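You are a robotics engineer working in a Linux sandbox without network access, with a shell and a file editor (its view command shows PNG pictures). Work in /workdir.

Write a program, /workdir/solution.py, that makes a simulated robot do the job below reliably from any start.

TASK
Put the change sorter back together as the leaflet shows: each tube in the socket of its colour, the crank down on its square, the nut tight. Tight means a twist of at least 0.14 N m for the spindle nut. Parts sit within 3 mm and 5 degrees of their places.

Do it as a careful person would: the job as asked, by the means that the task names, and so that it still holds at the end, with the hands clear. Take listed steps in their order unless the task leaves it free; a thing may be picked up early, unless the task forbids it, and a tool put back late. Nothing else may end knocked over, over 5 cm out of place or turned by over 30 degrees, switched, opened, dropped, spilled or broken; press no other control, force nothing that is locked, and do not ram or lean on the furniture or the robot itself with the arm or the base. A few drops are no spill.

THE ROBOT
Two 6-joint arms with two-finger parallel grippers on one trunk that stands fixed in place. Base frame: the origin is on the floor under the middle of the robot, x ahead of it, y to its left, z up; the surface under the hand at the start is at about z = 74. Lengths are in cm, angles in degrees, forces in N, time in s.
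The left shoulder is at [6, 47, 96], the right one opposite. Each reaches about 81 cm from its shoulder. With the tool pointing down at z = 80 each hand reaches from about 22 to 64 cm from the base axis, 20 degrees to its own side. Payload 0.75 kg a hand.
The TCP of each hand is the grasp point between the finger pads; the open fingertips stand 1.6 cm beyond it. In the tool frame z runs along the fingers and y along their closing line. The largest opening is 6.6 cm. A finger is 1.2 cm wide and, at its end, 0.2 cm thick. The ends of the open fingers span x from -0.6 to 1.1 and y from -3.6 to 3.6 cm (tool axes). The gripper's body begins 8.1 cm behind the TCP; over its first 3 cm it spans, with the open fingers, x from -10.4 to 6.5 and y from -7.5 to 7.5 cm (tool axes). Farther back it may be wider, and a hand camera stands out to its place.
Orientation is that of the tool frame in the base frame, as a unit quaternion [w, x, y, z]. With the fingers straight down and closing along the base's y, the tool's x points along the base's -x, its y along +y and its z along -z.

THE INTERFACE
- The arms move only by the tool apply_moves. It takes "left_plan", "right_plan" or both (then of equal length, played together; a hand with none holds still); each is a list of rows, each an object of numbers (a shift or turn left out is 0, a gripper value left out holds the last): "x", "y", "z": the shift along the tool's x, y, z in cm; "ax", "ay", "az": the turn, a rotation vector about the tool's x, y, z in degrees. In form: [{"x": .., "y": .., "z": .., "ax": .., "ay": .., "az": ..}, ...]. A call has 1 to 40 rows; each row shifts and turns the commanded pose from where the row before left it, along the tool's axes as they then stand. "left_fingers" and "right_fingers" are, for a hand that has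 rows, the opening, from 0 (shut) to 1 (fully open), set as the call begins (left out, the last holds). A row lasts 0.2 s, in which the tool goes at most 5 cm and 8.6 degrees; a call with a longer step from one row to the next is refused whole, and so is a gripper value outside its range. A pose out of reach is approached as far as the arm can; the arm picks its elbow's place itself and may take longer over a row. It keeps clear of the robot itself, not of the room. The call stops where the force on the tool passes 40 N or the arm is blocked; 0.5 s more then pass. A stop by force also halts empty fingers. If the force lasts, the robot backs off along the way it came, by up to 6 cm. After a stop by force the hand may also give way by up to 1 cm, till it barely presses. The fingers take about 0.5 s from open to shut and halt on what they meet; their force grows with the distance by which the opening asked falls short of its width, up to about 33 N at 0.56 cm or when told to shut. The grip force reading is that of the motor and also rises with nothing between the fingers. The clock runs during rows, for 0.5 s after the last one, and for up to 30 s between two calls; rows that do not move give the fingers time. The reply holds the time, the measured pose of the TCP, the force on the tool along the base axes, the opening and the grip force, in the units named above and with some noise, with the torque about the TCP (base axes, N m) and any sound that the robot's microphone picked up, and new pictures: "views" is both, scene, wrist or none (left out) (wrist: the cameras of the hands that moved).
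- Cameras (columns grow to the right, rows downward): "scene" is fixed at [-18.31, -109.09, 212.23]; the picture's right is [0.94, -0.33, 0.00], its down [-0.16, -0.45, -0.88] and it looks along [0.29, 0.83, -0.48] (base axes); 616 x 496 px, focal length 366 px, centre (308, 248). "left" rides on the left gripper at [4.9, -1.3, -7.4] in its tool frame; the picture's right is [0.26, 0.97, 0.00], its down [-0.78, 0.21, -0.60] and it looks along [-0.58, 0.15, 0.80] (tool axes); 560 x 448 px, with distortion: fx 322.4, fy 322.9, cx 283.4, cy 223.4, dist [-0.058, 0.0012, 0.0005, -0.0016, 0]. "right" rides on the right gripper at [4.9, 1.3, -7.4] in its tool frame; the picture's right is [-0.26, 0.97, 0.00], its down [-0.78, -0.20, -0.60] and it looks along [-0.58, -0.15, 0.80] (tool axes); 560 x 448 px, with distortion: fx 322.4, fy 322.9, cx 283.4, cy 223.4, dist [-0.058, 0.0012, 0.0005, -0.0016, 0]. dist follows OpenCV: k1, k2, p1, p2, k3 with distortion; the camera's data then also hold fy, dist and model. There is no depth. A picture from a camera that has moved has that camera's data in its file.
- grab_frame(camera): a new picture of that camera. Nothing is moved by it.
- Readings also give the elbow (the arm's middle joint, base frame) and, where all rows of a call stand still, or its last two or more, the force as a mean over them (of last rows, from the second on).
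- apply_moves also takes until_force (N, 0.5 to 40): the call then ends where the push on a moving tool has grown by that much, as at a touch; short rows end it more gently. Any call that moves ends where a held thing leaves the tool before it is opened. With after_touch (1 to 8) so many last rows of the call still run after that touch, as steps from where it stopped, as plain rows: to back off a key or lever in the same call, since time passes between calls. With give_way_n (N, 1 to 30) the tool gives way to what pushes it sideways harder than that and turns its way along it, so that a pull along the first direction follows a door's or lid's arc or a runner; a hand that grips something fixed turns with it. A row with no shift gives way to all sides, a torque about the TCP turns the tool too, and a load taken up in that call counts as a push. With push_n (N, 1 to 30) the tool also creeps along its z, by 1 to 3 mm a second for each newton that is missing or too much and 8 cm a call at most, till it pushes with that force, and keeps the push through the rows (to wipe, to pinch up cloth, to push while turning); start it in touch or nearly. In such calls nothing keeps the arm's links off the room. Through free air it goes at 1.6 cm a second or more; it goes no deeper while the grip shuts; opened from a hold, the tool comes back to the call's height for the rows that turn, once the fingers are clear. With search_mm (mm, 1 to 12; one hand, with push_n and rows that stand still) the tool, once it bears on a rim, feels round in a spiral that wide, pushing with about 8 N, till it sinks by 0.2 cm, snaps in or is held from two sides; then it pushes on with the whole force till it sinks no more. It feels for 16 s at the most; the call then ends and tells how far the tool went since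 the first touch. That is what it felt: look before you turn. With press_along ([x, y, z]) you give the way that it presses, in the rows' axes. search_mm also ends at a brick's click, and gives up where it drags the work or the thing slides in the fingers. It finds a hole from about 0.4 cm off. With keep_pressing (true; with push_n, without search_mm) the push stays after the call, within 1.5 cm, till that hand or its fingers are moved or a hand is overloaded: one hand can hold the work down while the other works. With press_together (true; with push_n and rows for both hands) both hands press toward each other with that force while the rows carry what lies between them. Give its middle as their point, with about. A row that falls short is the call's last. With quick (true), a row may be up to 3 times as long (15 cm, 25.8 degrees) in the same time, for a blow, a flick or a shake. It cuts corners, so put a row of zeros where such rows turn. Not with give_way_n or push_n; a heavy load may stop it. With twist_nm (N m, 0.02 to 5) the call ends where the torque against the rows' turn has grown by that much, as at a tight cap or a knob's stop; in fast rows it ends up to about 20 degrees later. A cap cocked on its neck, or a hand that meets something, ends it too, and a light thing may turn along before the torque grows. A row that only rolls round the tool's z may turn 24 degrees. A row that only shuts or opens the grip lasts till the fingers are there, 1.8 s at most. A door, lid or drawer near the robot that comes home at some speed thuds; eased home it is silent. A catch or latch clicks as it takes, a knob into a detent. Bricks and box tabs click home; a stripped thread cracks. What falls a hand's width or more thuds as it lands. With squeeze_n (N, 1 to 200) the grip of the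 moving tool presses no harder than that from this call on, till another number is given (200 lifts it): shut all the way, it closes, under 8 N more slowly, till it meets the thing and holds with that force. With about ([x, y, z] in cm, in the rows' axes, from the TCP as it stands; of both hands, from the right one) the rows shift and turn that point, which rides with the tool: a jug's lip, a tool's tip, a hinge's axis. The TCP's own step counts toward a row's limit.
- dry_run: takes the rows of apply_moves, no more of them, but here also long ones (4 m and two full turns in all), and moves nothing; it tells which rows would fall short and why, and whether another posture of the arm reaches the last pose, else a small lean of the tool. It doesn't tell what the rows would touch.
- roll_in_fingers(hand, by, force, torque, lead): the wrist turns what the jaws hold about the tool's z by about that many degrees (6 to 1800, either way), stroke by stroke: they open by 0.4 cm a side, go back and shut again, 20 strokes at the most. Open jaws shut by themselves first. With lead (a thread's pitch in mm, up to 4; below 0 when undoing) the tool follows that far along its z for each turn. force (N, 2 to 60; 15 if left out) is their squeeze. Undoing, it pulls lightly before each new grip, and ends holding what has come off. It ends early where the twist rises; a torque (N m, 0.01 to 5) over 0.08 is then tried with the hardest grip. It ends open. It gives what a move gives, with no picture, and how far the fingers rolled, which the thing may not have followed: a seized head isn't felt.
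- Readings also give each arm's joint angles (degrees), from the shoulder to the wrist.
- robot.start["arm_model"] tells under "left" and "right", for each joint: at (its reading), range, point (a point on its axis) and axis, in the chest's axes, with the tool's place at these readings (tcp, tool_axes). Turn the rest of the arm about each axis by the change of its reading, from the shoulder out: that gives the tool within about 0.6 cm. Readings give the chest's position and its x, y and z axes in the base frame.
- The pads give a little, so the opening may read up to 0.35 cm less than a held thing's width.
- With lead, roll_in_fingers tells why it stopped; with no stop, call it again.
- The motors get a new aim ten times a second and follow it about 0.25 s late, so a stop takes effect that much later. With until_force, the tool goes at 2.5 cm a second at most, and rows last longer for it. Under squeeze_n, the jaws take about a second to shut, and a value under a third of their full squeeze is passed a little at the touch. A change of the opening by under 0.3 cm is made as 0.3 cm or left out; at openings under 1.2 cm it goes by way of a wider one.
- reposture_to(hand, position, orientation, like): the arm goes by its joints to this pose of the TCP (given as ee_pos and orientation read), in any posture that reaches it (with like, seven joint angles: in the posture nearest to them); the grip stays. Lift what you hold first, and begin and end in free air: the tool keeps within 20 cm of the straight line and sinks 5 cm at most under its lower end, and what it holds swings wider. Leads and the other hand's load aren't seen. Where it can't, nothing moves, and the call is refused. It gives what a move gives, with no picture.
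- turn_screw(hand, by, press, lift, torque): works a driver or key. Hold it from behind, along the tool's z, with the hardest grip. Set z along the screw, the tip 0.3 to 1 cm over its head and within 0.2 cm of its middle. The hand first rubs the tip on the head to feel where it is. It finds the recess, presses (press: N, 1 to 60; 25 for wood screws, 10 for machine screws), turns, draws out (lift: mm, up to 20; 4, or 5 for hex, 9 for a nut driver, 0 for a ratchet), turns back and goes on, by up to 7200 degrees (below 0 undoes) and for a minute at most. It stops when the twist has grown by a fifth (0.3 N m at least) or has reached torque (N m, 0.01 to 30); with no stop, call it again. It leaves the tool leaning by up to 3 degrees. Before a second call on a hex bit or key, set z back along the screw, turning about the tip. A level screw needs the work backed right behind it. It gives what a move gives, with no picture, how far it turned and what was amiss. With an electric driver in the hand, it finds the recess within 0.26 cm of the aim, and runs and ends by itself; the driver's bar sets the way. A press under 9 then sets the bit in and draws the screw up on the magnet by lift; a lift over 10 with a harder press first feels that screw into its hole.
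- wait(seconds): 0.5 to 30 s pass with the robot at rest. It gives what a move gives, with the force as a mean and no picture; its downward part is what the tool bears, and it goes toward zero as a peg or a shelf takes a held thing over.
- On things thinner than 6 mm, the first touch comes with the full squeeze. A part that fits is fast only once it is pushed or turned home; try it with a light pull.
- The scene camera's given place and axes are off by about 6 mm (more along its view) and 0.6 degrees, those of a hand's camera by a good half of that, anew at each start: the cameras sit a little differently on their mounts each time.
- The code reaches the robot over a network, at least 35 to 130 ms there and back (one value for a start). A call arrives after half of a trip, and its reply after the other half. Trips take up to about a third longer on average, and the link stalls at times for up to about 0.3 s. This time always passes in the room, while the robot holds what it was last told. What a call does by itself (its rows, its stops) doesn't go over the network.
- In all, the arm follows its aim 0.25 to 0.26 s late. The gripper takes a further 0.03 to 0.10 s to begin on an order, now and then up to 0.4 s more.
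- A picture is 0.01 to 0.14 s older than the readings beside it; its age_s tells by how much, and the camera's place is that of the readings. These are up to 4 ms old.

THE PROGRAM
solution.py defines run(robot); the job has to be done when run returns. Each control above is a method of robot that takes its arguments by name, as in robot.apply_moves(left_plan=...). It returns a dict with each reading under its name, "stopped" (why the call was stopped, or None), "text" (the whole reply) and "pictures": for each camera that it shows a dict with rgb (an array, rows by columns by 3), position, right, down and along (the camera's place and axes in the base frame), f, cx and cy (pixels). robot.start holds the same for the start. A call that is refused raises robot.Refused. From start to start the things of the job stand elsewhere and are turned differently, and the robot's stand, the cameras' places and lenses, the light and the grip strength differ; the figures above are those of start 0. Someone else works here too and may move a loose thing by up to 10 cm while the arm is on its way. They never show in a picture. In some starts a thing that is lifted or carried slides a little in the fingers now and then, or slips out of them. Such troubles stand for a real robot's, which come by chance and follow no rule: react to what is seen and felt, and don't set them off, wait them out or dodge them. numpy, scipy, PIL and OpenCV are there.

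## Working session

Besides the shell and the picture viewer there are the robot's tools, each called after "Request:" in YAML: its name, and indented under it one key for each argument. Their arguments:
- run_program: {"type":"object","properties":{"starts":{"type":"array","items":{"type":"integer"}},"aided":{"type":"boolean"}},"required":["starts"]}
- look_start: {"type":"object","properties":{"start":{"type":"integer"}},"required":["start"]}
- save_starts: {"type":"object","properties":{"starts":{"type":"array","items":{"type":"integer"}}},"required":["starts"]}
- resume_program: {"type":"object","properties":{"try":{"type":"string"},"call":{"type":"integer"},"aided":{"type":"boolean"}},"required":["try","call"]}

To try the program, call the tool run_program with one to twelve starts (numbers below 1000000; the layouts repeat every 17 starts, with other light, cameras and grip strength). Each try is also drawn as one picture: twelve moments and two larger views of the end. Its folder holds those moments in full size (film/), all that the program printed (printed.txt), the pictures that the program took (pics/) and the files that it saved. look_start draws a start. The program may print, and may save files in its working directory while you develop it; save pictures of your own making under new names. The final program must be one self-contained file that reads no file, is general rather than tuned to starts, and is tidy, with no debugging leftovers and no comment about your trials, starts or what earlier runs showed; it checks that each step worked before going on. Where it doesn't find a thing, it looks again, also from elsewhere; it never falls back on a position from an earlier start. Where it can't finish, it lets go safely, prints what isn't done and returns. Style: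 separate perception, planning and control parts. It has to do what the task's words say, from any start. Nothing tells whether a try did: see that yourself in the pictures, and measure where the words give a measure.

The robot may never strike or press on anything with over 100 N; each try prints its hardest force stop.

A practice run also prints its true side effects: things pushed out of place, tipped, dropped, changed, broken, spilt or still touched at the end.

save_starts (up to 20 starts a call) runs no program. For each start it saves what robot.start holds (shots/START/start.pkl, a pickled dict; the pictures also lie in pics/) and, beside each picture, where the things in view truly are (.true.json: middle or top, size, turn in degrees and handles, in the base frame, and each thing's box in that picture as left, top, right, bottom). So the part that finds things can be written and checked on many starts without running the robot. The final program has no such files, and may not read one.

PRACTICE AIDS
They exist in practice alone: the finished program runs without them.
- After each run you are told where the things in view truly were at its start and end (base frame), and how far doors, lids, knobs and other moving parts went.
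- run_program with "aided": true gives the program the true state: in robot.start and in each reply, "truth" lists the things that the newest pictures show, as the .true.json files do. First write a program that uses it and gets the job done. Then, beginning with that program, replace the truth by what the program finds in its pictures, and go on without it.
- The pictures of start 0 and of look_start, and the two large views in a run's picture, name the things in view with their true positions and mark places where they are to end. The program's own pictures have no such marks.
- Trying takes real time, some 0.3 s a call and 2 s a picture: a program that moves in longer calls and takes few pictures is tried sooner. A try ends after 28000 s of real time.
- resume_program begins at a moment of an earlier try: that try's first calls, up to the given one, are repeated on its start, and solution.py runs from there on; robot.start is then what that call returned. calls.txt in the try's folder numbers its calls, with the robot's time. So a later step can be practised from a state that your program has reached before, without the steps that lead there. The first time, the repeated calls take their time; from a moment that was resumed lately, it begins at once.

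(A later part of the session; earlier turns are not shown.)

```bash
cd /workdir; cat src/a_geometry.py src/b_parts.py src/c_robot.py
```

```text
"""Puts the change sorter together: tubes, shield, rail, bowl, disc, crank, nut.

Lengths are in cm and angles in degrees. A pose is a 4 x 4 matrix; a twist is a
shift followed by a rotation vector in radians.
"""
from collections import namedtuple
from itertools import permutations, product

import cv2
import numpy as np
from scipy.spatial.transform import Rotation


# =============================================================================
# Geometry
# =============================================================================

def turn(axis, degrees):
    """Pose, or array of poses, turned about a coordinate axis."""
    angle = np.radians(degrees)
    i, j = {'x': (1, 2), 'y': (2, 0), 'z': (0, 1)}[axis]
    pose = np.tile(np.eye(4), np.shape(angle) + (1, 1))
    pose[..., i, i] = pose[..., j, j] = np.cos(angle)
    pose[..., j, i] = np.sin(angle)
    pose[..., i, j] = -np.sin(angle)
    return pose


def shift(x=0.0, y=0.0, z=0.0):
    """Pose, or array of poses, shifted along the coordinate axes."""
    offset = np.stack(np.broadcast_arrays(x, y, z), -1)
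    pose = np.tile(np.eye(4), offset.shape[:-1] + (1, 1))
    pose[..., :3, 3] = offset
    return pose


DOWN = turn('y', 180)


def inverse(pose):
    return np.linalg.inv(pose)


def transform(pose, points):
    """Points (n x 3) carried by a pose, or by each of an array of poses."""
    return points @ np.swapaxes(pose[..., :3, :3], -1, -2) + pose[..., None, :3, 3]


def about(point, pose):
    """A turn, or array of turns, about this point in place of the origin."""
    return shift(*point) @ pose @ shift(*np.negative(point))


def twist_pose(twist):
    pose = shift(*twist[:3])
    pose[:3, :3] = cv2.Rodrigues(np.array(twist[3:], float))[0]
    return pose


def pose_twist(pose):
    return np.r_[pose[:3, 3], Rotation.from_matrix(pose[:3, :3]).as_rotvec()]


def adjoint(pose):
    """Matrix that takes a twist from the axes of a pose to those of its parent."""
    rotation = pose[:3, :3]
    matrix = np.zeros((6, 6))
    matrix[:3, :3] = matrix[3:, 3:] = rotation
    matrix[:3, 3:] = np.cross(pose[:3, 3], rotation.T).T
    return matrix


def gap(first, second):
    """Distance and angle between two poses."""
    twist = pose_twist(inverse(first) @ second)
    return np.linalg.norm(twist[:3]), np.degrees(np.linalg.norm(twist[3:]))


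def yaw_of(pose):
    return np.degrees(np.arctan2(pose[1, 0], pose[0, 0]))


def lean_of(pose):
    """Angle between the z axis of a pose and the vertical."""
    return np.degrees(np.arccos(np.clip(pose[..., 2, 2], -1, 1)))


def wrap(degrees, period=360):
    return (degrees + period / 2) % period - period / 2


def unit(vectors):
    return vectors / np.maximum(np.linalg.norm(vectors, axis=-1, keepdims=True), 1e-9)


Box = namedtuple('Box', 'x y z colour bevel', defaults=[0.03])
Ring = namedtuple('Ring', 'centre inner outer z colour bevel', defaults=[0.03])
Hole = namedtuple('Hole', 'centre radius z')
Outline = namedtuple('Outline', 'points tangents outward rim colours probes')


class Shape:
    """A rigid body made of boxes and upright rings, sampled along its edges."""

    def __init__(self, step, *pieces):
        self.step = step
        self.edges, self.walls, self.boxes, self.rings = [], [], [], []
        for piece in pieces:
            {Box: self._add_box, Ring: self._add_ring, Hole: self._add_hole}[type(piece)](*piece)
        self.edges = np.vstack(self.edges)
        self.walls = np.vstack(self.walls or [np.zeros((0, 5))])
        self.boxes = np.reshape(self.boxes, (-1, 8))
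        self.rings = np.reshape(self.rings, (-1, 7))
        points = self.edges[:, :3]
        self.low, self.high = points.min(0), points.max(0)
        self.centre, self.radius = (self.low + self.high) / 2, np.linalg.norm(self.high - self.low) / 2
        self.samples = points[np.unique(np.round(points / 1.3), axis=0, return_index=True)[1]]

    def _stations(self, low, high):
        count = max(1, round((high - low) / self.step))
        return low + (np.arange(count) + 0.5) / count * (high - low)

    def _add_edge(self, points, tangent, first_normal, second_normal, bevel, colour):
        vectors = np.broadcast_arrays(points, tangent, first_normal, second_normal)
        self.edges.append(np.hstack([*vectors, np.tile([bevel, colour], (len(points), 1))]))

    def _add_box(self, x, y, z, colour, bevel):
        limits, axes = np.sort([x, y, z], axis=1).astype(float), np.eye(3)
        self.boxes.append([*limits[:, 0], *limits[:, 1], bevel, colour])
        for along, i, j in product(range(3), (0, 1), (0, 1)):
            u, v = (along + 1) % 3, (along + 2) % 3
            low, high = limits[along]
            if high - low >= 0.35:
                points = (self._stations(low + bevel, high - bevel)[:, None] * axes[along]
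                          + limits[u, i] * axes[u] + limits[v, j] * axes[v])
                self._add_edge(points, axes[along], (2 * i - 1) * axes[u], (2 * j - 1) * axes[v],
                               bevel, colour)

    def _add_circle(self, centre, radius, z, up, outward, bevel, colour):
        count = max(14, round(2 * np.pi * radius / self.step))
        radial = turn('z', np.arange(count) * 360 / count)[:, :3, 0]
        self._add_edge(np.r_[centre, z] + radius * radial, np.cross([0, 0, 1], radial),
                       [0, 0, up], outward * radial, bevel, colour)

    def _add_ring(self, centre, inner, outer, z, colour, bevel):
        self.rings.append([*centre, *z, inner, outer, bevel])
        for level, up in zip(z, (-1, 1)):
            self._add_circle(centre, outer, level, up, 1, bevel, colour)
            if inner > 0:
                self._add_circle(centre, inner, level, up, -1, 0, ANY)
        levels = self._stations(z[0] + bevel, z[1] - bevel)
        self.walls.append([[*centre, level, outer, colour] for level in levels])

    def _add_hole(self, centre, radius, z):
        self._add_circle(centre, radius, z, 1, -1, 0, ANY)

    def outline(self, eye):
        """Edge points that face the eye; rim marks those on a silhouette."""
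        points, tangents, first, second, bevel, colours = np.split(self.edges, [3, 6, 9, 12, 13], 1)
        sight = unit(eye - points)
        faces = np.stack([(first * sight).sum(1) > 0, (second * sight).sum(1) > 0])
        rim, facing = faces[0] != faces[1], faces.any(0)
        middle = unit(first + second)
        outward = unit(np.cross(tangents, sight))
        outward *= np.sign((outward * middle).sum(1, keepdims=True))
        points = points + bevel * (np.where(rim[:, None], outward, middle) - first - second)
        probes = points + (0.04 + 0.3 * bevel) * middle
        groups = [[column[facing] for column in (points, tangents, outward, rim, colours[:, 0], probes)]]

        offset = eye[:2] - self.walls[:, :2]
        ratio = self.walls[:, 3] / np.maximum(np.linalg.norm(offset, axis=1), 1e-6)
        walls, offset, ratio = self.walls[ratio < 0.83], offset[ratio < 0.83], ratio[ratio < 0.83]
        for side in (-1, 1):
            angle = np.arctan2(offset[:, 1], offset[:, 0]) + side * np.arccos(ratio)
            outward = np.c_[np.cos(angle), np.sin(angle), 0 * angle]
            points = walls[:, :3] + walls[:, 3:4] * outward
            groups.append([points, np.tile([0, 0, 1.0], (len(walls), 1)), outward,
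                           np.ones(len(walls), bool), walls[:, 4], points + 0.04 * outward])
        return Outline(*map(np.concatenate, zip(*groups)))

    def hides(self, points, eye):
        """Which of the points this body hides from the eye."""
        ray = eye - points
        ray[np.abs(ray) < 1e-9] = 1e-9
        hidden = np.zeros(len(points), bool)
        for box in self.boxes[self.boxes[:, 7] != GLASS]:
            inset = 0.3 * box[6]
            low, high = (box[:3] + inset - points) / ray, (box[3:6] - inset - points) / ray
            hidden |= (np.maximum(np.minimum(low, high).max(1), 0)
                       < np.minimum(np.maximum(low, high).min(1), 1))
        a = (ray[:, :2] ** 2).sum(1)
        for x, y, bottom, top, inner, outer, bevel in self.rings:
            offset = points[:, :2] - [x, y]
            b, c = (offset * ray[:, :2]).sum(1), (offset ** 2).sum(1)
            root = np.sqrt(np.maximum(b * b - a * (c - outer ** 2), 0))
            low = (bottom + 0.3 * bevel - points[:, 2]) / ray[:, 2]
            high = (top - 0.3 * bevel - points[:, 2]) / ray[:, 2]
            enter = np.maximum(np.maximum(np.minimum(low, high), (-b - root) / a), 0)
            leave = np.minimum(np.minimum(np.maximum(low, high), (-b + root) / a), 1)
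            widest = np.maximum(a * enter ** 2 + 2 * b * enter, a * leave ** 2 + 2 * b * leave) + c
            hidden |= (enter < leave) & (widest > inner ** 2)
        return hidden

    def resting(self, angles):
        """Poses of the body, over the origin of a floor, rolled about x by each of the angles."""
        poses = about((0, 0, self.centre[2]), turn('x', np.array(angles, float)))
        return shift(z=-transform(poses, self.edges[:, :3])[..., 2].min(-1)) @ poses

    def distance(self, points):
        """Signed distance from each point to the body."""
        def outside(excess):
            return np.linalg.norm(np.maximum(excess, 0), axis=1) + np.minimum(excess.max(1), 0)

        nearest = np.full(len(points), np.inf)
        for box in self.boxes:
            nearest = np.minimum(nearest, outside(np.maximum(box[:3] - points, points - box[3:6])))
        for x, y, bottom, top, inner, outer, _ in self.rings:
            radial = np.hypot(points[:, 0] - x, points[:, 1] - y)
            excess = np.c_[np.maximum(radial - outer, inner - radial if inner else -outer),
                           np.maximum(bottom - points[:, 2], points[:, 2] - top)]
            nearest = np.minimum(nearest, outside(excess))
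        return nearest


# =============================================================================
# Models of the parts
# =============================================================================
# Each part's frame has its origin on the underside and z up. On the base, x runs
# along the row of sockets and -y is the front.

ANY, GLASS, TEAL, GREEN, RED, BLUE, ORANGE, YELLOW, CREAM, BLACK, BRASS, WOOD, STEEL = range(13)

FEET, PLATE_TOP, POST_TOP, TOWER_TOP, LUG_TOP = 0.22, 1.97, 9.74, 11.75, 12.44
SOCKET_Y, SOCKET_TOP, SLOT_Y = -5.31, 3.0, -7.905
SPINDLE, SPINDLE_TOP = (0, 1.73), 19.0
PIN_X, PIN_TOP, FOOT_CIRCLE = 8.41, 11.0, 11.0
TUBE_HEIGHT, TUBE_RINGS = 7.48, (2.4, 4.4, 6.4)
STAND_FLOOR, STRIP_LEVEL = 0.4, 7.0
BOWL_FLOOR, HUB_TOP, SQUARE_TOP = 0.43, 4.57, 5.37
KNOB_X, CRANK_PLAY = 5.64, 9.0
# Colour, place of the socket along the row, and radius of each tube.
TUBES = {'quarter tube': (ORANGE, 5.60, 1.455), 'dime tube': (GREEN, -5.60, 1.135),
         'nickel tube': (BLUE, 1.71, 1.30), 'penny tube': (RED, -2.00, 1.19)}
ROUND = 15          # the step of the turns that are tried for a round part
FALLEN = 55         # the lean beyond which a part does not settle on its foot

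# pose: the tool in the part's frame; width: of the part between the pads;
# opening: of the fingers on the way in; cost: how much it is to be avoided;
# hinge: a frame on the part's opposite edge, with x along it and z towards the hand.
Grasp = namedtuple('Grasp', 'pose width opening cost hinge', defaults=[np.eye(4)])
# Pairs of points, facing along the normals, at the first of which a channel of the picture reads higher.
Marks = namedtuple('Marks', 'channel higher lower normals')
TINT, SATURATION, BRIGHTNESS = range(3)
# For a part that has fallen over. grasps: more of them; sides: the turns about x at which it can lie;
# tilts: those from which it settles on its foot.
Righting = namedtuple('Righting', 'grasps sides tilts', defaults=[(), (), (0, 20, -20, 35, -35, 50, -50)])
# symmetry: the turn about z that leaves the part the same; key: a colour to seek it by, and
# where on the part, give or take, its middle lies; patch: how much of it shows, in square cm;
# swivel: how far it may turn about z as the fingers shut on it; marks: what tells its ends apart.
Part = namedtuple('Part', 'shape symmetry key patch grasps swivel marks righting',
                  defaults=[(), 0, (), Righting()])


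def pinches(point, heading, width, opening, depth, cost=0.0, steepest=50):
    """Grasps that close across the heading and lean along it, with the point on the pads."""
    grasps = []
    for way, lean in product((0, 180), range(-steepest, steepest + 1, 5)):
        if abs(lean) > 20 or lean % 10 == 0:
            pose = (shift(*point) @ turn('z', heading + way) @ turn('y', -lean) @ DOWN
                    @ shift(-0.2 * depth, 0, -depth))
            grasps.append(Grasp(pose, width, opening, cost + (lean / 30) ** 2 + 0.3 * (lean < 0)))
    return grasps


def fan(frame, leans, width, opening, depth, cost=2.0):
    """Grasps that close along the y of a frame, at its origin, and lean from its z."""
    pad = DOWN @ shift(-0.2 * depth, 0, -depth)
    return [Grasp(frame @ turn('y', lean) @ turn('z', way) @ pad, width, opening, cost)
            for lean, way in product(leans, (0, 180))]


def base_part():
    pieces = [Box((-9.5, 9.5), (-9.0, 9.0), (FEET, PLATE_TOP), TEAL, 0.49),
              Box((-3.38, 3.38), (-2.6, 8.42), (1.37, TOWER_TOP), TEAL, 0.4),
              Ring(SPINDLE, 0, 0.39, (TOWER_TOP - 0.3, 18.87), STEEL, 0.25)]
    for colour, x, radius in TUBES.values():
        pieces.append(Ring((x, SOCKET_Y), radius + 0.07, radius + 0.36, (PLATE_TOP, SOCKET_TOP), colour, 0))
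    for side in (-1, 1):
        post = (1.67, POST_TOP)
        pieces += [Box((side * 0.91, side * 1.5), (7.24, 8.32), (TOWER_TOP - 0.3, LUG_TOP), TEAL, 0.08),
                   Box((side * 7.73, side * 8.27), (-7.66, -4.21), post, TEAL),
                   Box((side * 7.73, side * 8.27), (-8.79, -8.15), post, TEAL),
                   Box((side * 8.27, side * 9.11), (-8.79, -4.21), post, TEAL),
                   Ring((side * PIN_X, SOCKET_Y + 0.02), 0, 0.305, (POST_TOP - 0.2, 10.87), STEEL, 0.2)]
    return Part(Shape(0.45, *pieces), 360, (TEAL, (0, 0.5, 4.5), 3.5), 380)


def tube_part(colour, radius):
    shape = Shape(0.25, Ring((0, 0), 0, radius, (0, TUBE_HEIGHT), colour, 0.04),
                  Hole((0, 0), radius - 0.2, TUBE_HEIGHT))
    grasps = pinches((0, 0, TUBE_HEIGHT - 0.7), 0, 2 * radius, 2 * radius + 2.2, 0.8, steepest=70)
    grasps += pinches((0, 0, TUBE_HEIGHT - 0.4), 0, 2 * radius, 2 * radius + 2.2, 1.15, 4, 65)
    radial, up = turn('z', np.arange(0, 360, 20))[:, :3, 0], np.array([0, 0, 1])
    marks = [Marks(SATURATION, radius * radial + (TUBE_HEIGHT - level) * up, radius * radial + level * up, radial)
             for level in TUBE_RINGS]
    marks.append(Marks(BRIGHTNESS, (radius - 0.1) * radial + TUBE_HEIGHT * up, 0.3 * radial + TUBE_HEIGHT * up, up))
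    spares = [grasp for level in (1.0, 3.0, 5.0, 6.5) for grasp in
              fan(shift(z=level) @ turn('z', 90), range(30, 181, 15), 2 * radius, 2 * radius + 1.8, 0.8)]
< truncated lines 309-345 >
...   grasps = [grasp for x in (0, -2.5, 2.5, -5, 5)
              for grasp in pinches((x, -2.39, 1.2), 0, 0.36, 2.2, 1.1, (x / 4) ** 2)]
    spares = []
    for side, height in ((-1, 1.6), (1, 1.29)):
        wall = shift(0, 2.4 * side, height / 2) @ turn('x', -90 * side)
        spares += fan(wall, range(-45, 46, 15), height, height + 2, 0.6)
    return Part(shape, 360, (YELLOW, (0, -2.39, 1.2), 1.5), 14, grasps, righting=Righting(spares, (90, -90)))


def bowl_part():
    spout = [Box((-1.53, 1.53), (-7.44, -7.16), (0.06, 1.34), RED),
             Box((-1.48, 1.48), (-7.39, -5.0), (0, 0.3), RED, 0)]
    spout += [Box((side * 1.26, side * 1.53), (-7.44, -5.0), (0.06, 1.34), RED) for side in (-1, 1)]
    shape = Shape(0.3, Ring((0, 0), 4.915, 5.25, (0.06, 3.8), CREAM, 0.04),
                  Ring((0, 0), 0.476, 5.21, (0, BOWL_FLOOR), CREAM, 0),
                  Box((-0.79, 0.79), (5.0, 6.6), (0, 0.45), CREAM), *spout)
    grasps = [grasp for angle in range(0, 360, 15)
              for grasp in pinches(turn('z', angle)[:3, :3] @ [5.08, 0, 2.8], angle + 90, 0.34, 2.6, 0.6)]
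    lip = np.array([(x, -7.3, 1.34) for x in (-1.4, -0.5, 0.5, 1.4)])
    marks = [Marks(SATURATION, lip, lip * [0, 0.5, 0.3], np.array([0, 0, 1])),
             Marks(SATURATION, lip * [0.8, 0.9, 0], lip * [0.8, 0.6, 0], np.array([0, 0, -1]))]
    spares = fan(shift(0, -6.7, 0.7) @ turn('z', -90), range(90, 181, 10), 3.06, 5.0, 0.6)
    return Part(shape, 360, (CREAM, (0, 0, 2.2), 1.2), 95, grasps, 3, marks, Righting(spares, (180,)))


def disc_part():
    shape = Shape(0.22, Ring((0, 0), 0, 4.6, (0, 0.41), BLACK),
                  Ring((0, 0), 0, 1.52, (0.2, HUB_TOP), BLACK),
                  Box((-0.9, 0.9), (-0.9, 0.9), (HUB_TOP - 0.2, SQUARE_TOP), STEEL),
                  Hole((0, 0), 0.47, SQUARE_TOP))
    grasps = [grasp for heading in range(0, 90, ROUND)
              for grasp in pinches((0, 0, 3.6), heading, 3.05, 5.2, 0.6, steepest=60)]
    spares = [grasp for heading in range(0, 90, ROUND) for grasp in
              fan(turn('z', heading) @ shift(0, 4.0, 0.2) @ turn('x', -90), range(-40, 41, 20), 0.41, 2.6, 0.5)]
    return Part(shape, 90, (BLACK, (0, 0, 0.8), 1.2), 60, grasps, 3, righting=Righting(spares))


def crank_part():
    frame = [box for side in (-1, 1)
             for box in (Box((side * 0.99, side * 1.6), (-1.6, 1.6), (0, 0.78), STEEL),
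                         Box((-0.99, 0.99), (side * 0.99, side * 1.6), (0, 0.78), STEEL))]
    shape = Shape(0.2, Box((1.6, 6.42), (-0.59, 0.59), (0, 0.75), STEEL),
                  Ring((KNOB_X, 0), 0, 0.69, (0.75, 3.12), RED, 0.08),
                  Ring((-3.1, 0), 0, 1.57, (0, 0.79), STEEL), *frame)
    spares = fan(shift(KNOB_X, 0, 2.1) @ turn('z', 90), range(-130, 131, 10), 1.38, 3.2, 1.0)
    for side in (-1, 1):
        spares += fan(shift(0, 1.1 * side, 0.39) @ turn('x', -90 * side), range(-50, 51, 10), 0.78, 2.8, 0.9)
    return Part(shape, 360, (RED, (KNOB_X, 0, 2.0), 0.4), 3, pinches((0, 0, 0.5), 0, 3.2, 5.0, 1.25),
                righting=Righting(spares, (111, -111)))


def nut_part():
    shape = Shape(0.14, Ring((0, 0), 0.45, 1.4, (0.1, 1.3), BRASS))
    grasps = pinches((0, 0, 1.0), 0, 2.8, 4.6, 1.1, steepest=70)
    spares = fan(shift(z=0.7) @ turn('z', 90), range(50, 181, 10), 2.8, 4.6, 1.1)
    return Part(shape, ROUND, (BRASS, (0, 0, 0.9), 0.4), 7, grasps, righting=Righting(spares, (90, -90, 180)))


# Those that a picture shows most surely come first.
PARTS = {'base': base_part(), 'bowl': bowl_part(), 'disc': disc_part(), 'rail': rail_part(),
         **{name: tube_part(colour, radius) for name, (colour, _, radius) in TUBES.items()},
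         'stand': stand_part(), 'shield': shield_part(), 'nut': nut_part(), 'crank': crank_part()}
HUB_SQUARE = Shape(0.1, Box((-0.9, 0.9), (-0.9, 0.9), (HUB_TOP, SQUARE_TOP), STEEL))
POST_GRASPS = {(x, SOCKET_Y, 0): pinches((x, -6.3, POST_TOP - 1.1), 90, 1.38, 3.4, 0.6)
               + [grasp for heading in (30, 60, 120, 150)
                  for grasp in pinches((x, SOCKET_Y, POST_TOP + 0.8), heading, 0.61, 2.6, 1.2, 5)]
               for x in (-PIN_X, PIN_X)}
KNOB_GRASPS = [grasp for heading in range(0, 180, ROUND)
               for grasp in pinches((KNOB_X, 0, 2.4), heading, 1.38, 3.4, 1.1, steepest=60)]

# Where a part may catch on its way down. height: above its place; corners: where on its underside;
# tilt: how far its near side is dipped to find the way in; swing: how far it is turned aside at first;
# lead: how far beyond its place it is set down; draw: how far short of it the hand then aims.
Ledge = namedtuple('Ledge', 'height corners tilt swing lead draw', defaults=[[(0, 0)], 0, 0, 0.17, 0.2])
# host: what takes the part; pose: its place in the host's frame; turns: the turn about z between
# equal places; slide: the last stretch, which it may go by itself; thread: how far down it is screwed from there;
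# stance: how the part is tilted in that place; awkwardness: what each of the equal places costs later on.
Seat = namedtuple('Seat', 'host pose turns ledges slide thread stance awkwardness', defaults=[(), 0, 0, np.eye(4), 0])
DISC_LEVEL = TOWER_TOP + BOWL_FLOOR
THREAD_TOP, THREAD_LENGTH, THREAD_PITCH = 18.57, 0.76, 0.125
SQUARE, SHIELD_ENDS = list(product((-1, 1), repeat=2)), [(-8.2, 0), (8.2, 0)]
STAND_SEAT = Seat('stand', shift(z=STAND_FLOOR), 180, [Ledge(1.75, SHIELD_ENDS, 5)])
# In the leaflet's order.
SEATS = {
    **{name: Seat('base', shift(x, SOCKET_Y, PLATE_TOP), ROUND, [Ledge(SOCKET_TOP - PLATE_TOP, SQUARE, 6)])
       for name, (_, x, _) in TUBES.items()},
    'shield': Seat('base', shift(0, SLOT_Y, PLATE_TOP), 180, [Ledge(POST_TOP - PLATE_TOP, SHIELD_ENDS, 5)], 1.7),
    'rail': Seat('base', shift(0, SOCKET_Y - 0.81, POST_TOP), 360,
                 [Ledge(PIN_TOP - POST_TOP, [(-PIN_X, 0.83), (PIN_X, 0.83)])]),
    'bowl': Seat('base', shift(*SPINDLE, TOWER_TOP), 360,
                 [Ledge(SPINDLE_TOP - TOWER_TOP), Ledge(THREAD_TOP - TOWER_TOP),
                  Ledge(LUG_TOP - TOWER_TOP, [(0, 6)], swing=2)]),
    'disc': Seat('base', shift(*SPINDLE, DISC_LEVEL), ROUND, [Ledge(SPINDLE_TOP - DISC_LEVEL)]),
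    'crank': Seat('disc', shift(z=HUB_TOP), 90, [Ledge(SQUARE_TOP - HUB_TOP, SQUARE, -6, 0.9, 0.11, 0.5)]),
    'nut': Seat('base', shift(*SPINDLE, THREAD_TOP), 5, [Ledge(SPINDLE_TOP - THREAD_TOP)], thread=THREAD_LENGTH),
}

# =============================================================================
# Model of the robot
# =============================================================================

HANDS = ('left', 'right')
OTHER_HAND = {'left': 'right', 'right': 'left'}
SIDE = {'left': 1, 'right': -1}
SHOULDER = {'left': np.array([6, 47, 96.0]), 'right': np.array([6, -47, 96.0])}
ELBOW_OFFSET, LINK_LENGTH, HAND_LENGTH = 5.955, 30.0, 19.975
UPPER_ARM, KINK = np.hypot(ELBOW_OFFSET, LINK_LENGTH), np.arctan2(ELBOW_OFFSET, LINK_LENGTH)
JOINT_AXES = 'zyyzyz'
LINKS = [shift(), shift(ELBOW_OFFSET, 0, LINK_LENGTH), shift(z=LINK_LENGTH),
         shift(), shift(), shift(z=HAND_LENGTH)]
# The working range keeps away from the joint stops and the singular postures.
JOINT_LOW = np.array([-110, -70, 25, -120, 8, -170.0])
JOINT_HIGH = np.array([110, 70, 150, 120, 123, 170.0])
# Torque, in N cm, that bends each joint by a degree.
JOINT_STIFFNESS = np.array([140, 140, 140, 35, 35, 35])
FULL_OPENING = 6.6
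CAMERA_MOUNT = {'left': twist_pose([4.8351, -1.3047, -7.3153, -0.5433, -0.4182, 1.2638]),
                'right': twist_pose([4.8365, 1.3097, -7.4198, -0.4483, -0.5821, 1.7600])}

# Sections of a finger: z, then the spans in x and, from the pad outward, in y.
FINGER_SECTIONS = np.array([[1.62, -0.26, 0.74, 0.00, 0.15], [-3.5, -2.10, 1.80, 0.50, 2.47],
                            [-4.4, -2.50, 2.60, 0.55, 2.55], [-5.1, -2.70, 2.65, 0.55, 2.55],
                            [-7.3, -2.00, 1.90, 0.55, 2.55]])
# Balls that cover the gripper's body and the wrist: x, y, z, radius.
BODY_BALLS = np.array(
    [(x, y, -8.6, 1.8) for x in (-1.1, 1.5) for y in np.linspace(-6.4, 6.4, 7)]
    + [(x, y, z, 1.7) for x, z in ((5.4, -8.0), (4.0, -9.5)) for y in (-1.4, 1.4)]
    + [(x, y, -11.7, 2.7) for x in (-9.7, -7.2, -4.7) for y in (-1.0, 1.0)]
    + [(-0.7, 0, -12.0, 3.6), (0, 0, -16.0, 4.0), (0, 0, -20.0, 4.2)])
# The plate that both arms stand on.
PLINTH = Shape(9, Box((-30, 18.5), (-70, 70), (70, 82.5), BLACK))


def joint_margin(joints):
    """Degrees left to the nearest end of the working range."""
    return np.minimum(joints - JOINT_LOW, JOINT_HIGH - joints).min(-1)


def spare_reach(joints):
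    """How much farther from the shoulder the wrist can go."""
    def reach(elbow):
        return (UPPER_ARM + LINK_LENGTH) * np.cos((np.radians(elbow) - KINK) / 2)

    return reach(JOINT_LOW[2]) - reach(joints[..., 2])


def joint_loads(joints):
    """Lever of the arm's weight at each joint, as a share of its greatest."""
    q = np.radians(np.moveaxis(joints, -1, 0))
    upper, fore = np.sin(q[1] + 0.2), np.sin(q[1] + q[2])
    reach = np.cos(q[1] + q[2]) * np.cos(q[3]) * np.sin(q[4]) + fore * np.cos(q[4])
    roll = -fore * np.sin(q[3]) * np.sin(q[4])
    pitch = fore * np.cos(q[3]) * np.cos(q[4]) + np.cos(q[1] + q[2]) * np.sin(q[4])
    return np.stack([0 * fore, 0.55 * upper + 0.38 * fore + 0.07 * reach,
                     0.85 * fore + 0.15 * reach, roll, pitch, 0 * fore], -1)


def finger_corners(opening, levels):
    """Corners of both fingers' sections at these levels, as finger x level x corner x 3."""
    z, *spans = FINGER_SECTIONS[::-1].T
    x_low, x_high, y_low, y_high = (np.interp(levels, z, span) for span in spans)
    corners = np.array([[x, y + opening / 2, levels]
                        for x in (x_low, (x_low + x_high) / 2, x_high) for y in (y_low, y_high)])
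    corners = corners.transpose(2, 0, 1)
    return np.stack([corners, corners * [1, -1, 1]])


def hand_balls(opening, coarse=False):
    """Balls, in the tool's axes, that cover the whole hand."""
    if coarse:
        middles = finger_corners(opening, np.array([0.8, -2, -5])).mean(2).reshape(-1, 3)
        return np.vstack([np.c_[middles, [0.9, 1.8, 2.5] * 2], BODY_BALLS])
    tips = finger_corners(opening, np.r_[1.62:-3:-0.65, -3.5:-7.5:-0.9]).reshape(-1, 3)
    return np.vstack([np.c_[tips, np.interp(-tips[:, 2], [-1.6, 1, 5], [0, 0.05, 0.4])], BODY_BALLS])


def joint_twists(frames):
    """Twist of the tool, in base axes, for one degree of each joint."""
    axes = [frame[:3, 'xyz'.index(axis)] for frame, axis in zip(frames, JOINT_AXES)]
    points = [frame[:3, 3] for frame in frames]
    return np.radians(np.c_[np.cross(points, axes), axes].T)


class Linkage:
    """Relates an arm's joint readings to the poses of its links."""

    def __init__(self, hand):
        self.hand = hand
        # By joint: a fixed offset, a give in proportion to its load, and a passing flex.
        self.errors = np.zeros((3, 6))

    def _error(self, joints):
        offsets, give, flex = self.errors
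        return offsets + give * joint_loads(joints) + flex

    def chain(self, joints):
        """Frames of the six joints, and the tool's pose."""
        frames, pose = [], shift(*SHOULDER[self.hand])
        for axis, angle, link in zip(JOINT_AXES, np.moveaxis(joints + self._error(joints), -1, 0), LINKS):
            frames.append(pose @ turn(axis, angle))
            pose = frames[-1] @ link
        return frames, pose

    def tool(self, joints):
        return self.chain(joints)[1]

    def solve(self, pose, least_elbow=0):
        """Joint angles that come nearest to a pose, or to each of an array of poses."""
        wrist = pose[..., :3, 3] - HAND_LENGTH * pose[..., :3, 2] - SHOULDER[self.hand]
        cosine = ((wrist ** 2).sum(-1) - UPPER_ARM ** 2 - LINK_LENGTH ** 2) / (2 * UPPER_ARM * LINK_LENGTH)
        bend = np.maximum(np.arccos(np.clip(cosine, -1, 1)), np.radians(least_elbow) - KINK)
        waist = np.degrees(np.arctan2(wrist[..., 1], wrist[..., 0]))
        shoulder = np.degrees(np.arctan2(np.hypot(wrist[..., 0], wrist[..., 1]), wrist[..., 2]) - KINK
                              - np.arctan2(LINK_LENGTH * np.sin(bend), UPPER_ARM + LINK_LENGTH * np.cos(bend)))
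        elbow = np.degrees(bend + KINK)
        rest = turn('y', -shoulder - elbow) @ turn('z', -waist) @ pose
        angles = np.stack([waist, shoulder, elbow, np.degrees(np.arctan2(rest[..., 1, 2], rest[..., 0, 2])),
                           lean_of(rest), np.degrees(np.arctan2(rest[..., 2, 1], -rest[..., 2, 0]))], -1)
        return angles - self._error(angles - self.errors[0])

    def stretch(self, joints):
        """The way of the joints, as a unit vector, that takes the wrist straight away from the shoulder."""
        frames = self.chain(joints)[0]
        outward = unit(frames[3][:3, 3] - SHOULDER[self.hand])
        return unit(np.linalg.lstsq(joint_twists(frames), np.r_[outward, 0, 0, 0], rcond=None)[0])

    def balls(self, joints, carried):
        """Centres and radii of balls on the arm's links and of those that the tool carries."""
        frames, tool = self.chain(joints)
        shoulder, elbow, wrist = (frames[i][..., None, :3, 3] for i in (1, 2, 3))
        share = np.linspace(0, 1, 7)[:-1, None]
        centres = [transform(tool, carried[:, :3]), elbow + share * (wrist - elbow),
                   shoulder + share[3:] * (elbow - shoulder)]
        return np.concatenate(centres, -2), np.r_[carried[:, 3], np.full(9, 4.0)]

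    def bend(self, joints, point):
        """Degrees by which each joint has to be led ahead to press down with 1 N at a point."""
        twists = np.degrees(joint_twists(self.chain(joints)[0]))
        return -(twists[2] + np.cross(twists[3:].T, point)[:, 2]) / JOINT_STIFFNESS

    def line(self, start, goal, step, angle_step):
        """Joint angles in a straight line to the goal, so close that the tool moves a step at most."""
        tools = self.tool(np.linspace(start, goal, 9))
        moves = [gap(a, b) for a, b in zip(tools, tools[1:])]
        count = int(8 * (np.max(moves, 0) / [step, angle_step]).max()) + 1
        return np.linspace(start, goal, count + 1)[1:]


def read_joints(hand, reply):
    """Joint angles that best fit all of a reply's rounded readings."""
    waist, shoulder, _, elbow, roll, pitch, spin = reply[hand + '_joint angles']
    sign = -SIDE[hand]
    joints = np.array([sign * waist, shoulder, elbow, sign * roll, pitch, sign * spin])
    frames, tool = Linkage(hand).chain(joints)
    twists = joint_twists(frames)
    rows, misses = [np.eye(6) / 0.04], [np.zeros(6)]
    for key, point, used, spread in (('_ee_pos', tool[:3, 3], 6, 0.01),
                                     ('_elbow', frames[2][:3, 3], 2, 0.04)):
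        motion = twists[:3] + np.cross(twists[3:].T, point).T
        rows.append(motion * (np.arange(6) < used) / spread)
        misses.append((reply[hand + key] - point) / spread)
    return joints + np.linalg.lstsq(np.vstack(rows), np.concatenate(misses), rcond=None)[0]
```

```bash
cd /workdir; sed -n 84,125p src/b_parts.py; cat src/d_perception.py
```

```text
    spares = [grasp for level in (1.0, 3.0, 5.0, 6.5) for grasp in
              fan(shift(z=level) @ turn('z', 90), range(30, 181, 15), 2 * radius, 2 * radius + 1.8, 0.8)]
    spares += [grasp for level in (2.5, 5.0) for grasp in
               fan(shift(z=level) @ turn('z', 90), range(45, 136, 15), 2 * radius, 2 * radius + 1.0, 1.4, 7)]
    return Part(shape, ROUND, (colour, (0, 0, TUBE_HEIGHT / 2), 0.8), 14, grasps, 0, marks,
                Righting(spares, (90, -90), (0,)))


def stand_part():
    blocks = [Box((x * 4.71, x * 6.27), (y * 0.275, y * 1.03), (0.25, 2.15), WOOD)
              for x, y in product((-1, 1), repeat=2)]
    plate = Box((-7.5, 7.5), (-2.97, 2.97), (0, 0.35), WOOD)
    return Part(Shape(0.3, plate, *blocks), 180, (WOOD, (0, 0, 0.5), 1.5), 70)


def shield_part():
    shape = Shape(0.25, Box((-8.2, 8.2), (-0.19, 0.19), (6.42, 7.61), BLACK),
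                  Box((-8.2, 8.2), (-0.19, 0.19), (0, 6.42), GLASS, 0))
    grasps = [grasp for x in (0, -2, 2, -4, 4, -5.5, 5.5)
              for grasp in pinches((x, 0, STRIP_LEVEL), 0, 0.4, 3.2, 0.5, (x / 4) ** 2, 70)]
    rim = np.array([(x, 0, 0) for x in range(-7, 8)] + [(x, 0, z) for x in (-8.2, 8.2) for z in range(1, 6)])
    outward = np.where(rim[:, 2:] > 0, np.sign(rim) * [0.7, 0, 0], [0, 0, -0.7])
    marks = [Marks(TINT, rim - outward, rim + outward, np.array([0, side, 0])) for side in (-1, 1)]
    spares = [grasp for x in (0, -2.5, 2.5, -5, 5, -7, 7)
              for grasp in pinches((x, 0, STRIP_LEVEL), 0, 0.4, 2.4, 0.9, 2 + (x / 4) ** 2, 50)]
    for (angle, half), x in product(((180, 3.8), (90, 8.2), (-90, 8.2)), (-3, 0, 3)):
        hinge = shift(z=3.8) @ turn('y', angle) @ shift(z=-half)
        spares += [grasp._replace(pose=hinge @ grasp.pose, hinge=hinge)
                   for grasp in pinches((x, 0, 2 * half - 0.9), 0, 0.4, 2.4, 0.9, 6, 45)]
    return Part(shape, 180, (BLACK, (0, 0, STRIP_LEVEL), 1.5), 14, grasps, 0, marks, Righting(spares))


def rail_part():
    holes = [Hole((x, 0.83), radius - 0.205, 0.47) for _, x, radius in TUBES.values()]
    holes += [Hole((side * PIN_X, 0.83), 0.37, 0.47) for side in (-1, 1)]
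    shape = Shape(0.3, Box((-9.1, 9.1), (-2.57, 2.57), (0, 0.47), STEEL),
                  Box((-9.1, 9.1), (-2.57, -2.21), (0.45, 1.6), YELLOW),
                  Box((-9.1, 9.1), (2.29, 2.57), (0.37, 1.29), STEEL), *holes)
    grasps = [grasp for x in (0, -2.5, 2.5, -5, 5)
              for grasp in pinches((x, -2.39, 1.2), 0, 0.36, 2.2, 1.1, (x / 4) ** 2)]
    spares = []
    for side, height in ((-1, 1.6), (1, 1.29)):


# =============================================================================
# Perception: pictures, and outlines fitted to them
# =============================================================================

# Spans of hue (degrees), saturation and brightness, against the table as grey of brightness 1.
COLOUR_SPANS = {TEAL: ((120, 185), (0.08, 0.5), (0.12, 1.2)),
                GREEN: ((100, 145), (0.13, 1.0), (0.12, 1.4)),
                RED: ((-12, 12), (0.25, 1.0), (0.15, 2.2)),
                BLUE: ((206, 258), (0.2, 1.0), (0.1, 1.6)),
                ORANGE: ((14, 28), (0.38, 1.0), (0.18, 2.2)),
                YELLOW: ((43, 58), (0.28, 1.0), (0.45, 2.4)),
                CREAM: ((32, 60), (0.09, 0.32), (0.45, 1.9)),
                BLACK: ((-60, 300), (0.0, 0.3), (0.0, 0.58)),
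                BRASS: ((34, 60), (0.34, 1.0), (0.3, 2.4)),
                WOOD: ((26, 35), (0.27, 0.62), (0.5, 1.8))}

# The visible points of an outline: in the body's axes, and in the picture with their normals.
Trace = namedtuple('Trace', 'points pixels normals weights colours shown')
# pose: the body in the camera's frame; information and gradient: what the picture tells about
# a twist of it; shown: the share of the outline in view; edges, colours: the shares that match.
Sighting = namedtuple('Sighting', 'pose information gradient shown edges colours')


class Lens:
    """Projection of a hand camera."""

    def __init__(self, data):
        self.focal = np.array([data['f'], data.get('fy', data['f'])])
        self.centre = np.array([data['cx'], data['cy']])
        self.distortion = np.array(data.get('dist', np.zeros(5)), float)
        self.size = np.array(data['rgb'].shape[1::-1])

    def project(self, points):
        x, y = np.moveaxis(points[..., :2] / np.maximum(points[..., 2:], 0.3), -1, 0)
        k1, k2, p1, p2, k3 = self.distortion
        r = np.minimum(x * x + y * y, 2.5)
        gain = 1 + r * (k1 + r * (k2 + r * k3))
        bent = np.stack([x * gain + 2 * p1 * x * y + p2 * (r + 2 * x * x),
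                         y * gain + 2 * p2 * x * y + p1 * (r + 2 * y * y)], -1)
        return bent * self.focal + self.centre

    def rays(self, pixels):
        if not len(pixels):
            return np.zeros((0, 3))
        matrix = np.r_[np.c_[np.diag(self.focal), self.centre], [[0, 0, 1]]]
        flat = cv2.undistortPoints(np.reshape(pixels, (-1, 1, 2)).astype(float), matrix, self.distortion)
        return np.c_[flat[:, 0], np.ones(len(flat))]

    def sees(self, points, cover, border=4):
        """Which of the points, in the camera's axes, are in the picture and before its cover."""
        pixels = self.project(points)
        inside = (points[..., 2] > 2) & ((pixels > border) & (pixels < self.size - 1 - border)).all(-1)
        columns, rows = np.moveaxis(np.where(inside[..., None], pixels, 0).astype(int), -1, 0)
        return inside & (points[..., 2] < cover[rows, columns])

    def cover(self, hands, margin, balls=(), held=()):
        """Depth of the robot at each pixel, from its hands (pose, opening), balls (centre, radius) and held points."""
        patches = [held] if len(held) else []
        for tool, opening in hands:
            for finger in transform(tool, finger_corners(opening, np.linspace(1.62, -7.3, 15))):
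                patches += list(np.concatenate([finger[1:], finger[:-1]], 1))
        circle = turn('z', np.arange(0, 360, 30))[:, :2, 0]
        for centre, radius in balls:
            across = unit(np.cross(centre, [0, 1, 0]))
            patches.append(centre + radius * circle @ [across, np.cross(unit(centre), across)])
        patches = [points for points in patches if unit(points)[:, 2].max() > 0.55]
        depth = np.full(self.size[::-1], np.inf, np.float32)
        for points in sorted(patches, key=lambda points: -points[:, 2].mean()):
            cv2.fillConvexPoly(depth, cv2.convexHull(self.project(points).astype(np.int32)),
                               points[:, 2].mean())
        return cv2.erode(depth, np.ones((2 * margin + 1,) * 2, np.uint8))


def sample(image, pixels):
    return cv2.remap(image, pixels.astype(np.float32), None, cv2.INTER_LINEAR,
                     borderMode=cv2.BORDER_REPLICATE)


def slopes(image):
    return [cv2.Sobel(image, cv2.CV_32F, *order, scale=1 / 8) for order in ((1, 0), (0, 1))]


def edge_worth(slope, level):
    """How surely, from 0 to 1, a slope of colour at this brightness is an edge."""
    contrast = (slope / (0.02 + 0.05 * level)) ** 2
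    return contrast / (contrast + 2)


class Picture:
    """A hand camera's picture, scaled to the table's colour."""

    def __init__(self, hand, lens, rgb, white, cover):
        self.hand, self.lens, self.cover = hand, lens, cover
        self.image = cv2.GaussianBlur(rgb / white, (0, 0), 0.6).astype(np.float32)
        across, down = slopes(self.image)
        xx, xy, yy = (cv2.transform(a * b, np.ones((1, 3))) for a, b in
                      ((across, across), (across, down), (down, down)))
        worth = edge_worth(np.sqrt(xx + yy), cv2.cvtColor(self.image, cv2.COLOR_RGB2GRAY)) / (xx + yy + 1e-9)
        # Twice an edge's direction, as a vector, so that crossing edges cancel out.
        self.edge_field = cv2.GaussianBlur(cv2.merge([(xx - yy) * worth, 2 * xy * worth]), (0, 0), 1.5)
        self.hsv = cv2.cvtColor(cv2.GaussianBlur(self.image, (0, 0), 0.7), cv2.COLOR_RGB2HSV)
        self.hsv[..., 0] = (self.hsv[..., 0] + 60) % 360 - 60
        self._masks, self._borders = {}, {}

    def mask(self, colour):
        if colour not in self._masks:
            low, high = np.array(COLOUR_SPANS[colour], float).T
            self._masks[colour] = (cv2.inRange(self.hsv, low, high) > 0).astype(np.float32)
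        return self._masks[colour]

    def border_field(self, colour):
        """Vectors that point out of the patches of a colour, about 1 long at their borders."""
        if colour not in self._borders:
            self._borders[colour] = -6.0 * cv2.merge(slopes(cv2.GaussianBlur(self.mask(colour), (0, 0), 2.5)))
        return self._borders[colour]

    def blobs(self, colour, within=1):
        """Middles and areas of the patches of a colour, largest first."""
        mask = (self.mask(colour) * np.isinf(self.cover) * within).astype(np.uint8)
        mask = cv2.morphologyEx(mask, cv2.MORPH_CLOSE, np.ones((3, 3), np.uint8))
        _, _, stats, middles = cv2.connectedComponentsWithStats(mask)
        order = [i for i in 1 + np.argsort(-stats[1:, 4]) if stats[i, 4] >= 25]
        return middles[order], stats[order, 4]


def trace(shape, pose, picture, others=()):
    """The outline of a body at a pose in the camera's frame, less what the other bodies hide."""
    lens, eye = picture.lens, inverse(pose)[:3, 3]
    outline = shape.outline(eye)
    seen = np.flatnonzero(~shape.hides(outline.probes, eye))
    whole = len(seen)
    seen = seen[lens.sees(transform(pose, outline.points[seen]), picture.cover)]
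    for other, other_pose in others:
        local = transform(inverse(other_pose) @ pose, np.vstack([outline.probes[seen], eye]))
        seen = seen[~other.hides(local[:-1], local[-1])]
    points, tangents, outward, rim, colours, _ = (column[seen] for column in outline)
    placed = transform(pose, points)
    pixels = lens.project(placed)
    along, out = (100 * (lens.project(transform(pose, points + 0.01 * way)) - pixels)
                  for way in (tangents, outward))
    normals = unit(along) @ [[0, 1], [-1, 0]]
    normals *= np.where((out * normals).sum(1, keepdims=True) < 0, -1, 1)
    kept = np.linalg.norm(along, axis=1) * placed[:, 2] > 0.25 * lens.focal[0]
    weights = np.where(rim, 1.0, 0.4) * np.where(colours == GLASS, 0.3, 1.0)
    columns = points, pixels, normals, weights, np.where(rim, colours, ANY)
    return Trace(*(column[kept] for column in columns), len(seen) / max(whole, 1))


def pixel_slopes(lens, pose, points):
    """How the pixels of a body's points move with a twist of its pose (n x 2 x 6)."""
    placed = transform(pose, points)
    pixels = lens.project(placed)
    shifts = np.stack([1e3 * (lens.project(placed + 1e-3 * axis) - pixels) for axis in pose[:3, :3].T], -1)
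    return np.concatenate([shifts, np.cross(points[:, None], shifts)], -1)


def seek_outline(shape, pose, spread, picture, others, random):
    """The pose, within its covariance, whose outline lies best on the picture; and its score."""
    found = trace(shape, pose, picture, others)
    if len(found.points) < 8:
        return pose, -np.inf
    points, pixels, normals, weights, colours = (column[::len(found.points) // 110 + 1] for column in found[:5])
    motion = pixel_slopes(picture.lens, pose, points)
    doubled = np.c_[normals[:, 0] ** 2 - normals[:, 1] ** 2, 2 * normals.prod(1)]
    root = np.linalg.cholesky(spread)
    best, width = np.zeros(6), 1.3 * np.eye(6)
    for count in (900, 300, 200, 200):
        draws = np.vstack([best, best + random.standard_normal((count, 6)) @ width.T])
        moved = pixels + (draws @ (motion @ root).reshape(-1, 6).T).reshape(len(draws), -1, 2)
        match = np.einsum('kni,ni->kn', sample(picture.edge_field, moved), doubled)
        for colour in set(colours) & set(COLOUR_SPANS):
            chosen = colours == colour
            match[:, chosen] += np.einsum('kni,ni->kn', sample(picture.border_field(colour), moved[:, chosen]),
                                          normals[chosen])
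        scores = match @ weights / weights.sum() - 0.004 * (draws ** 2).sum(1)
        order = np.argsort(-scores)
        best, leaders = draws[order[0]], draws[order[:24]]
        width = np.linalg.cholesky(0.6 * np.cov(leaders.T) + 0.05 * width @ width.T)
    return pose @ twist_pose(root @ best), scores.max() * found.shown ** 0.5


def edge_candidates(picture, found, reach):
    """Offsets and worths of the edges that cross each point's normal."""
    steps = np.arange(-reach - 1, reach + 1.01, 0.5)
    lines = found.pixels[:, None] + steps[:, None] * found.normals[:, None]
    sideways = (found.normals @ [[0, 1], [-1, 0]])[:, None]
    profile = sum(sample(picture.image, lines + aside * sideways) for aside in (-1.2, 0, 1.2)) / 3
    slope = np.linalg.norm(profile[:, 2:] - profile[:, :-2], axis=2)
    before, here, after = slope[:, :-2], slope[:, 1:-1], slope[:, 2:]
    fine = np.clip(0.25 * (before - after) / np.minimum(before - 2 * here + after, -1e-9), -0.3, 0.3)
    peaks = (here >= before) & (here > after)
    return steps[2:-2] + fine, peaks * edge_worth(here, profile[:, 2:-2].mean(2))


def fit_outline(shape, pose, expected, spread, picture, others, reaches=(6, 3)):
    """Draws a pose onto the picture's edges, held to the expected one by its covariance."""
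    prior = np.linalg.inv(spread)
    for reach in reaches:
        found = trace(shape, pose, picture, others)
        if len(found.points) < 8:
            return None
        offsets, worths = edge_candidates(picture, found, reach)
        motion = np.einsum('ni,nij->nj', found.normals, pixel_slopes(picture.lens, pose, found.points))
        strain, step = pose_twist(inverse(expected) @ pose), np.zeros(6)
        rows = np.arange(len(motion))
        for scale in np.repeat(np.maximum(reach * np.array([0.5, 0.35, 0.25, 0.2]), 0.6), 2):
            misses = offsets - (motion @ step)[:, None]
            chosen = (worths / (1 + (misses / scale) ** 2)).argmax(1)
            miss, worth = misses[rows, chosen], found.weights * worths[rows, chosen]
            weighted = motion.T * worth / (1 + (miss / scale) ** 2) ** 2 / max(1, scale ** 2)
            information = weighted @ motion
            step += np.linalg.solve(information + prior, weighted @ miss - prior @ (strain + step))
        pose = pose @ twist_pose(step)
    inside = found.pixels + ((motion @ step - 2.0)[:, None] * found.normals)
    matches = [sample(picture.mask(colour), inside[None, found.colours == colour])[0]
               for colour in set(found.colours) & set(COLOUR_SPANS)]
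    return Sighting(pose, information, prior @ (strain + step), found.shown,
                    (worth / (1 + miss ** 2)).sum() / found.weights.sum(),
                    np.concatenate(matches).mean() if matches else 0.6)


class Fingers:
    """The edges by which a hand's own camera sees its fingers."""

    # Two ends, measured from the pad, the span between them that is used, and the way out.
    EDGES = [((0.735, 0.146, 1.626), (1.769, 2.475, -3.5), (0.03, 0.65, 16), (1, 1, 0)),
             ((0.735, 0, 1.626), (-0.259, 0, 1.597), (0.2, 0.8, 6), (0, -1, 0.2)),
             ((-0.259, 0, 1.597), (-2.448, 0.609, -4.5), (0.04, 0.8, 16), (0, -1, 0))]

    def __init__(self, opening):
        self.rows = []
        for (first, last, span, outward), side in product(self.EDGES, ([1, 1, 1], [1, -1, 1])):
            way = np.subtract(last, first)
            self.rows += [np.array([np.add(first, [0, opening / 2, 0]) + share * way, unit(way), outward]) * side
                          for share in np.linspace(*span)]

    def outline(self, eye):
        points, tangents, outward = np.swapaxes(self.rows, 0, 1)
        return Outline(points, tangents, outward, np.ones(len(points), bool), np.full(len(points), BLACK), points)

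    def hides(self, points, eye):
        return np.zeros(len(points), bool)
```

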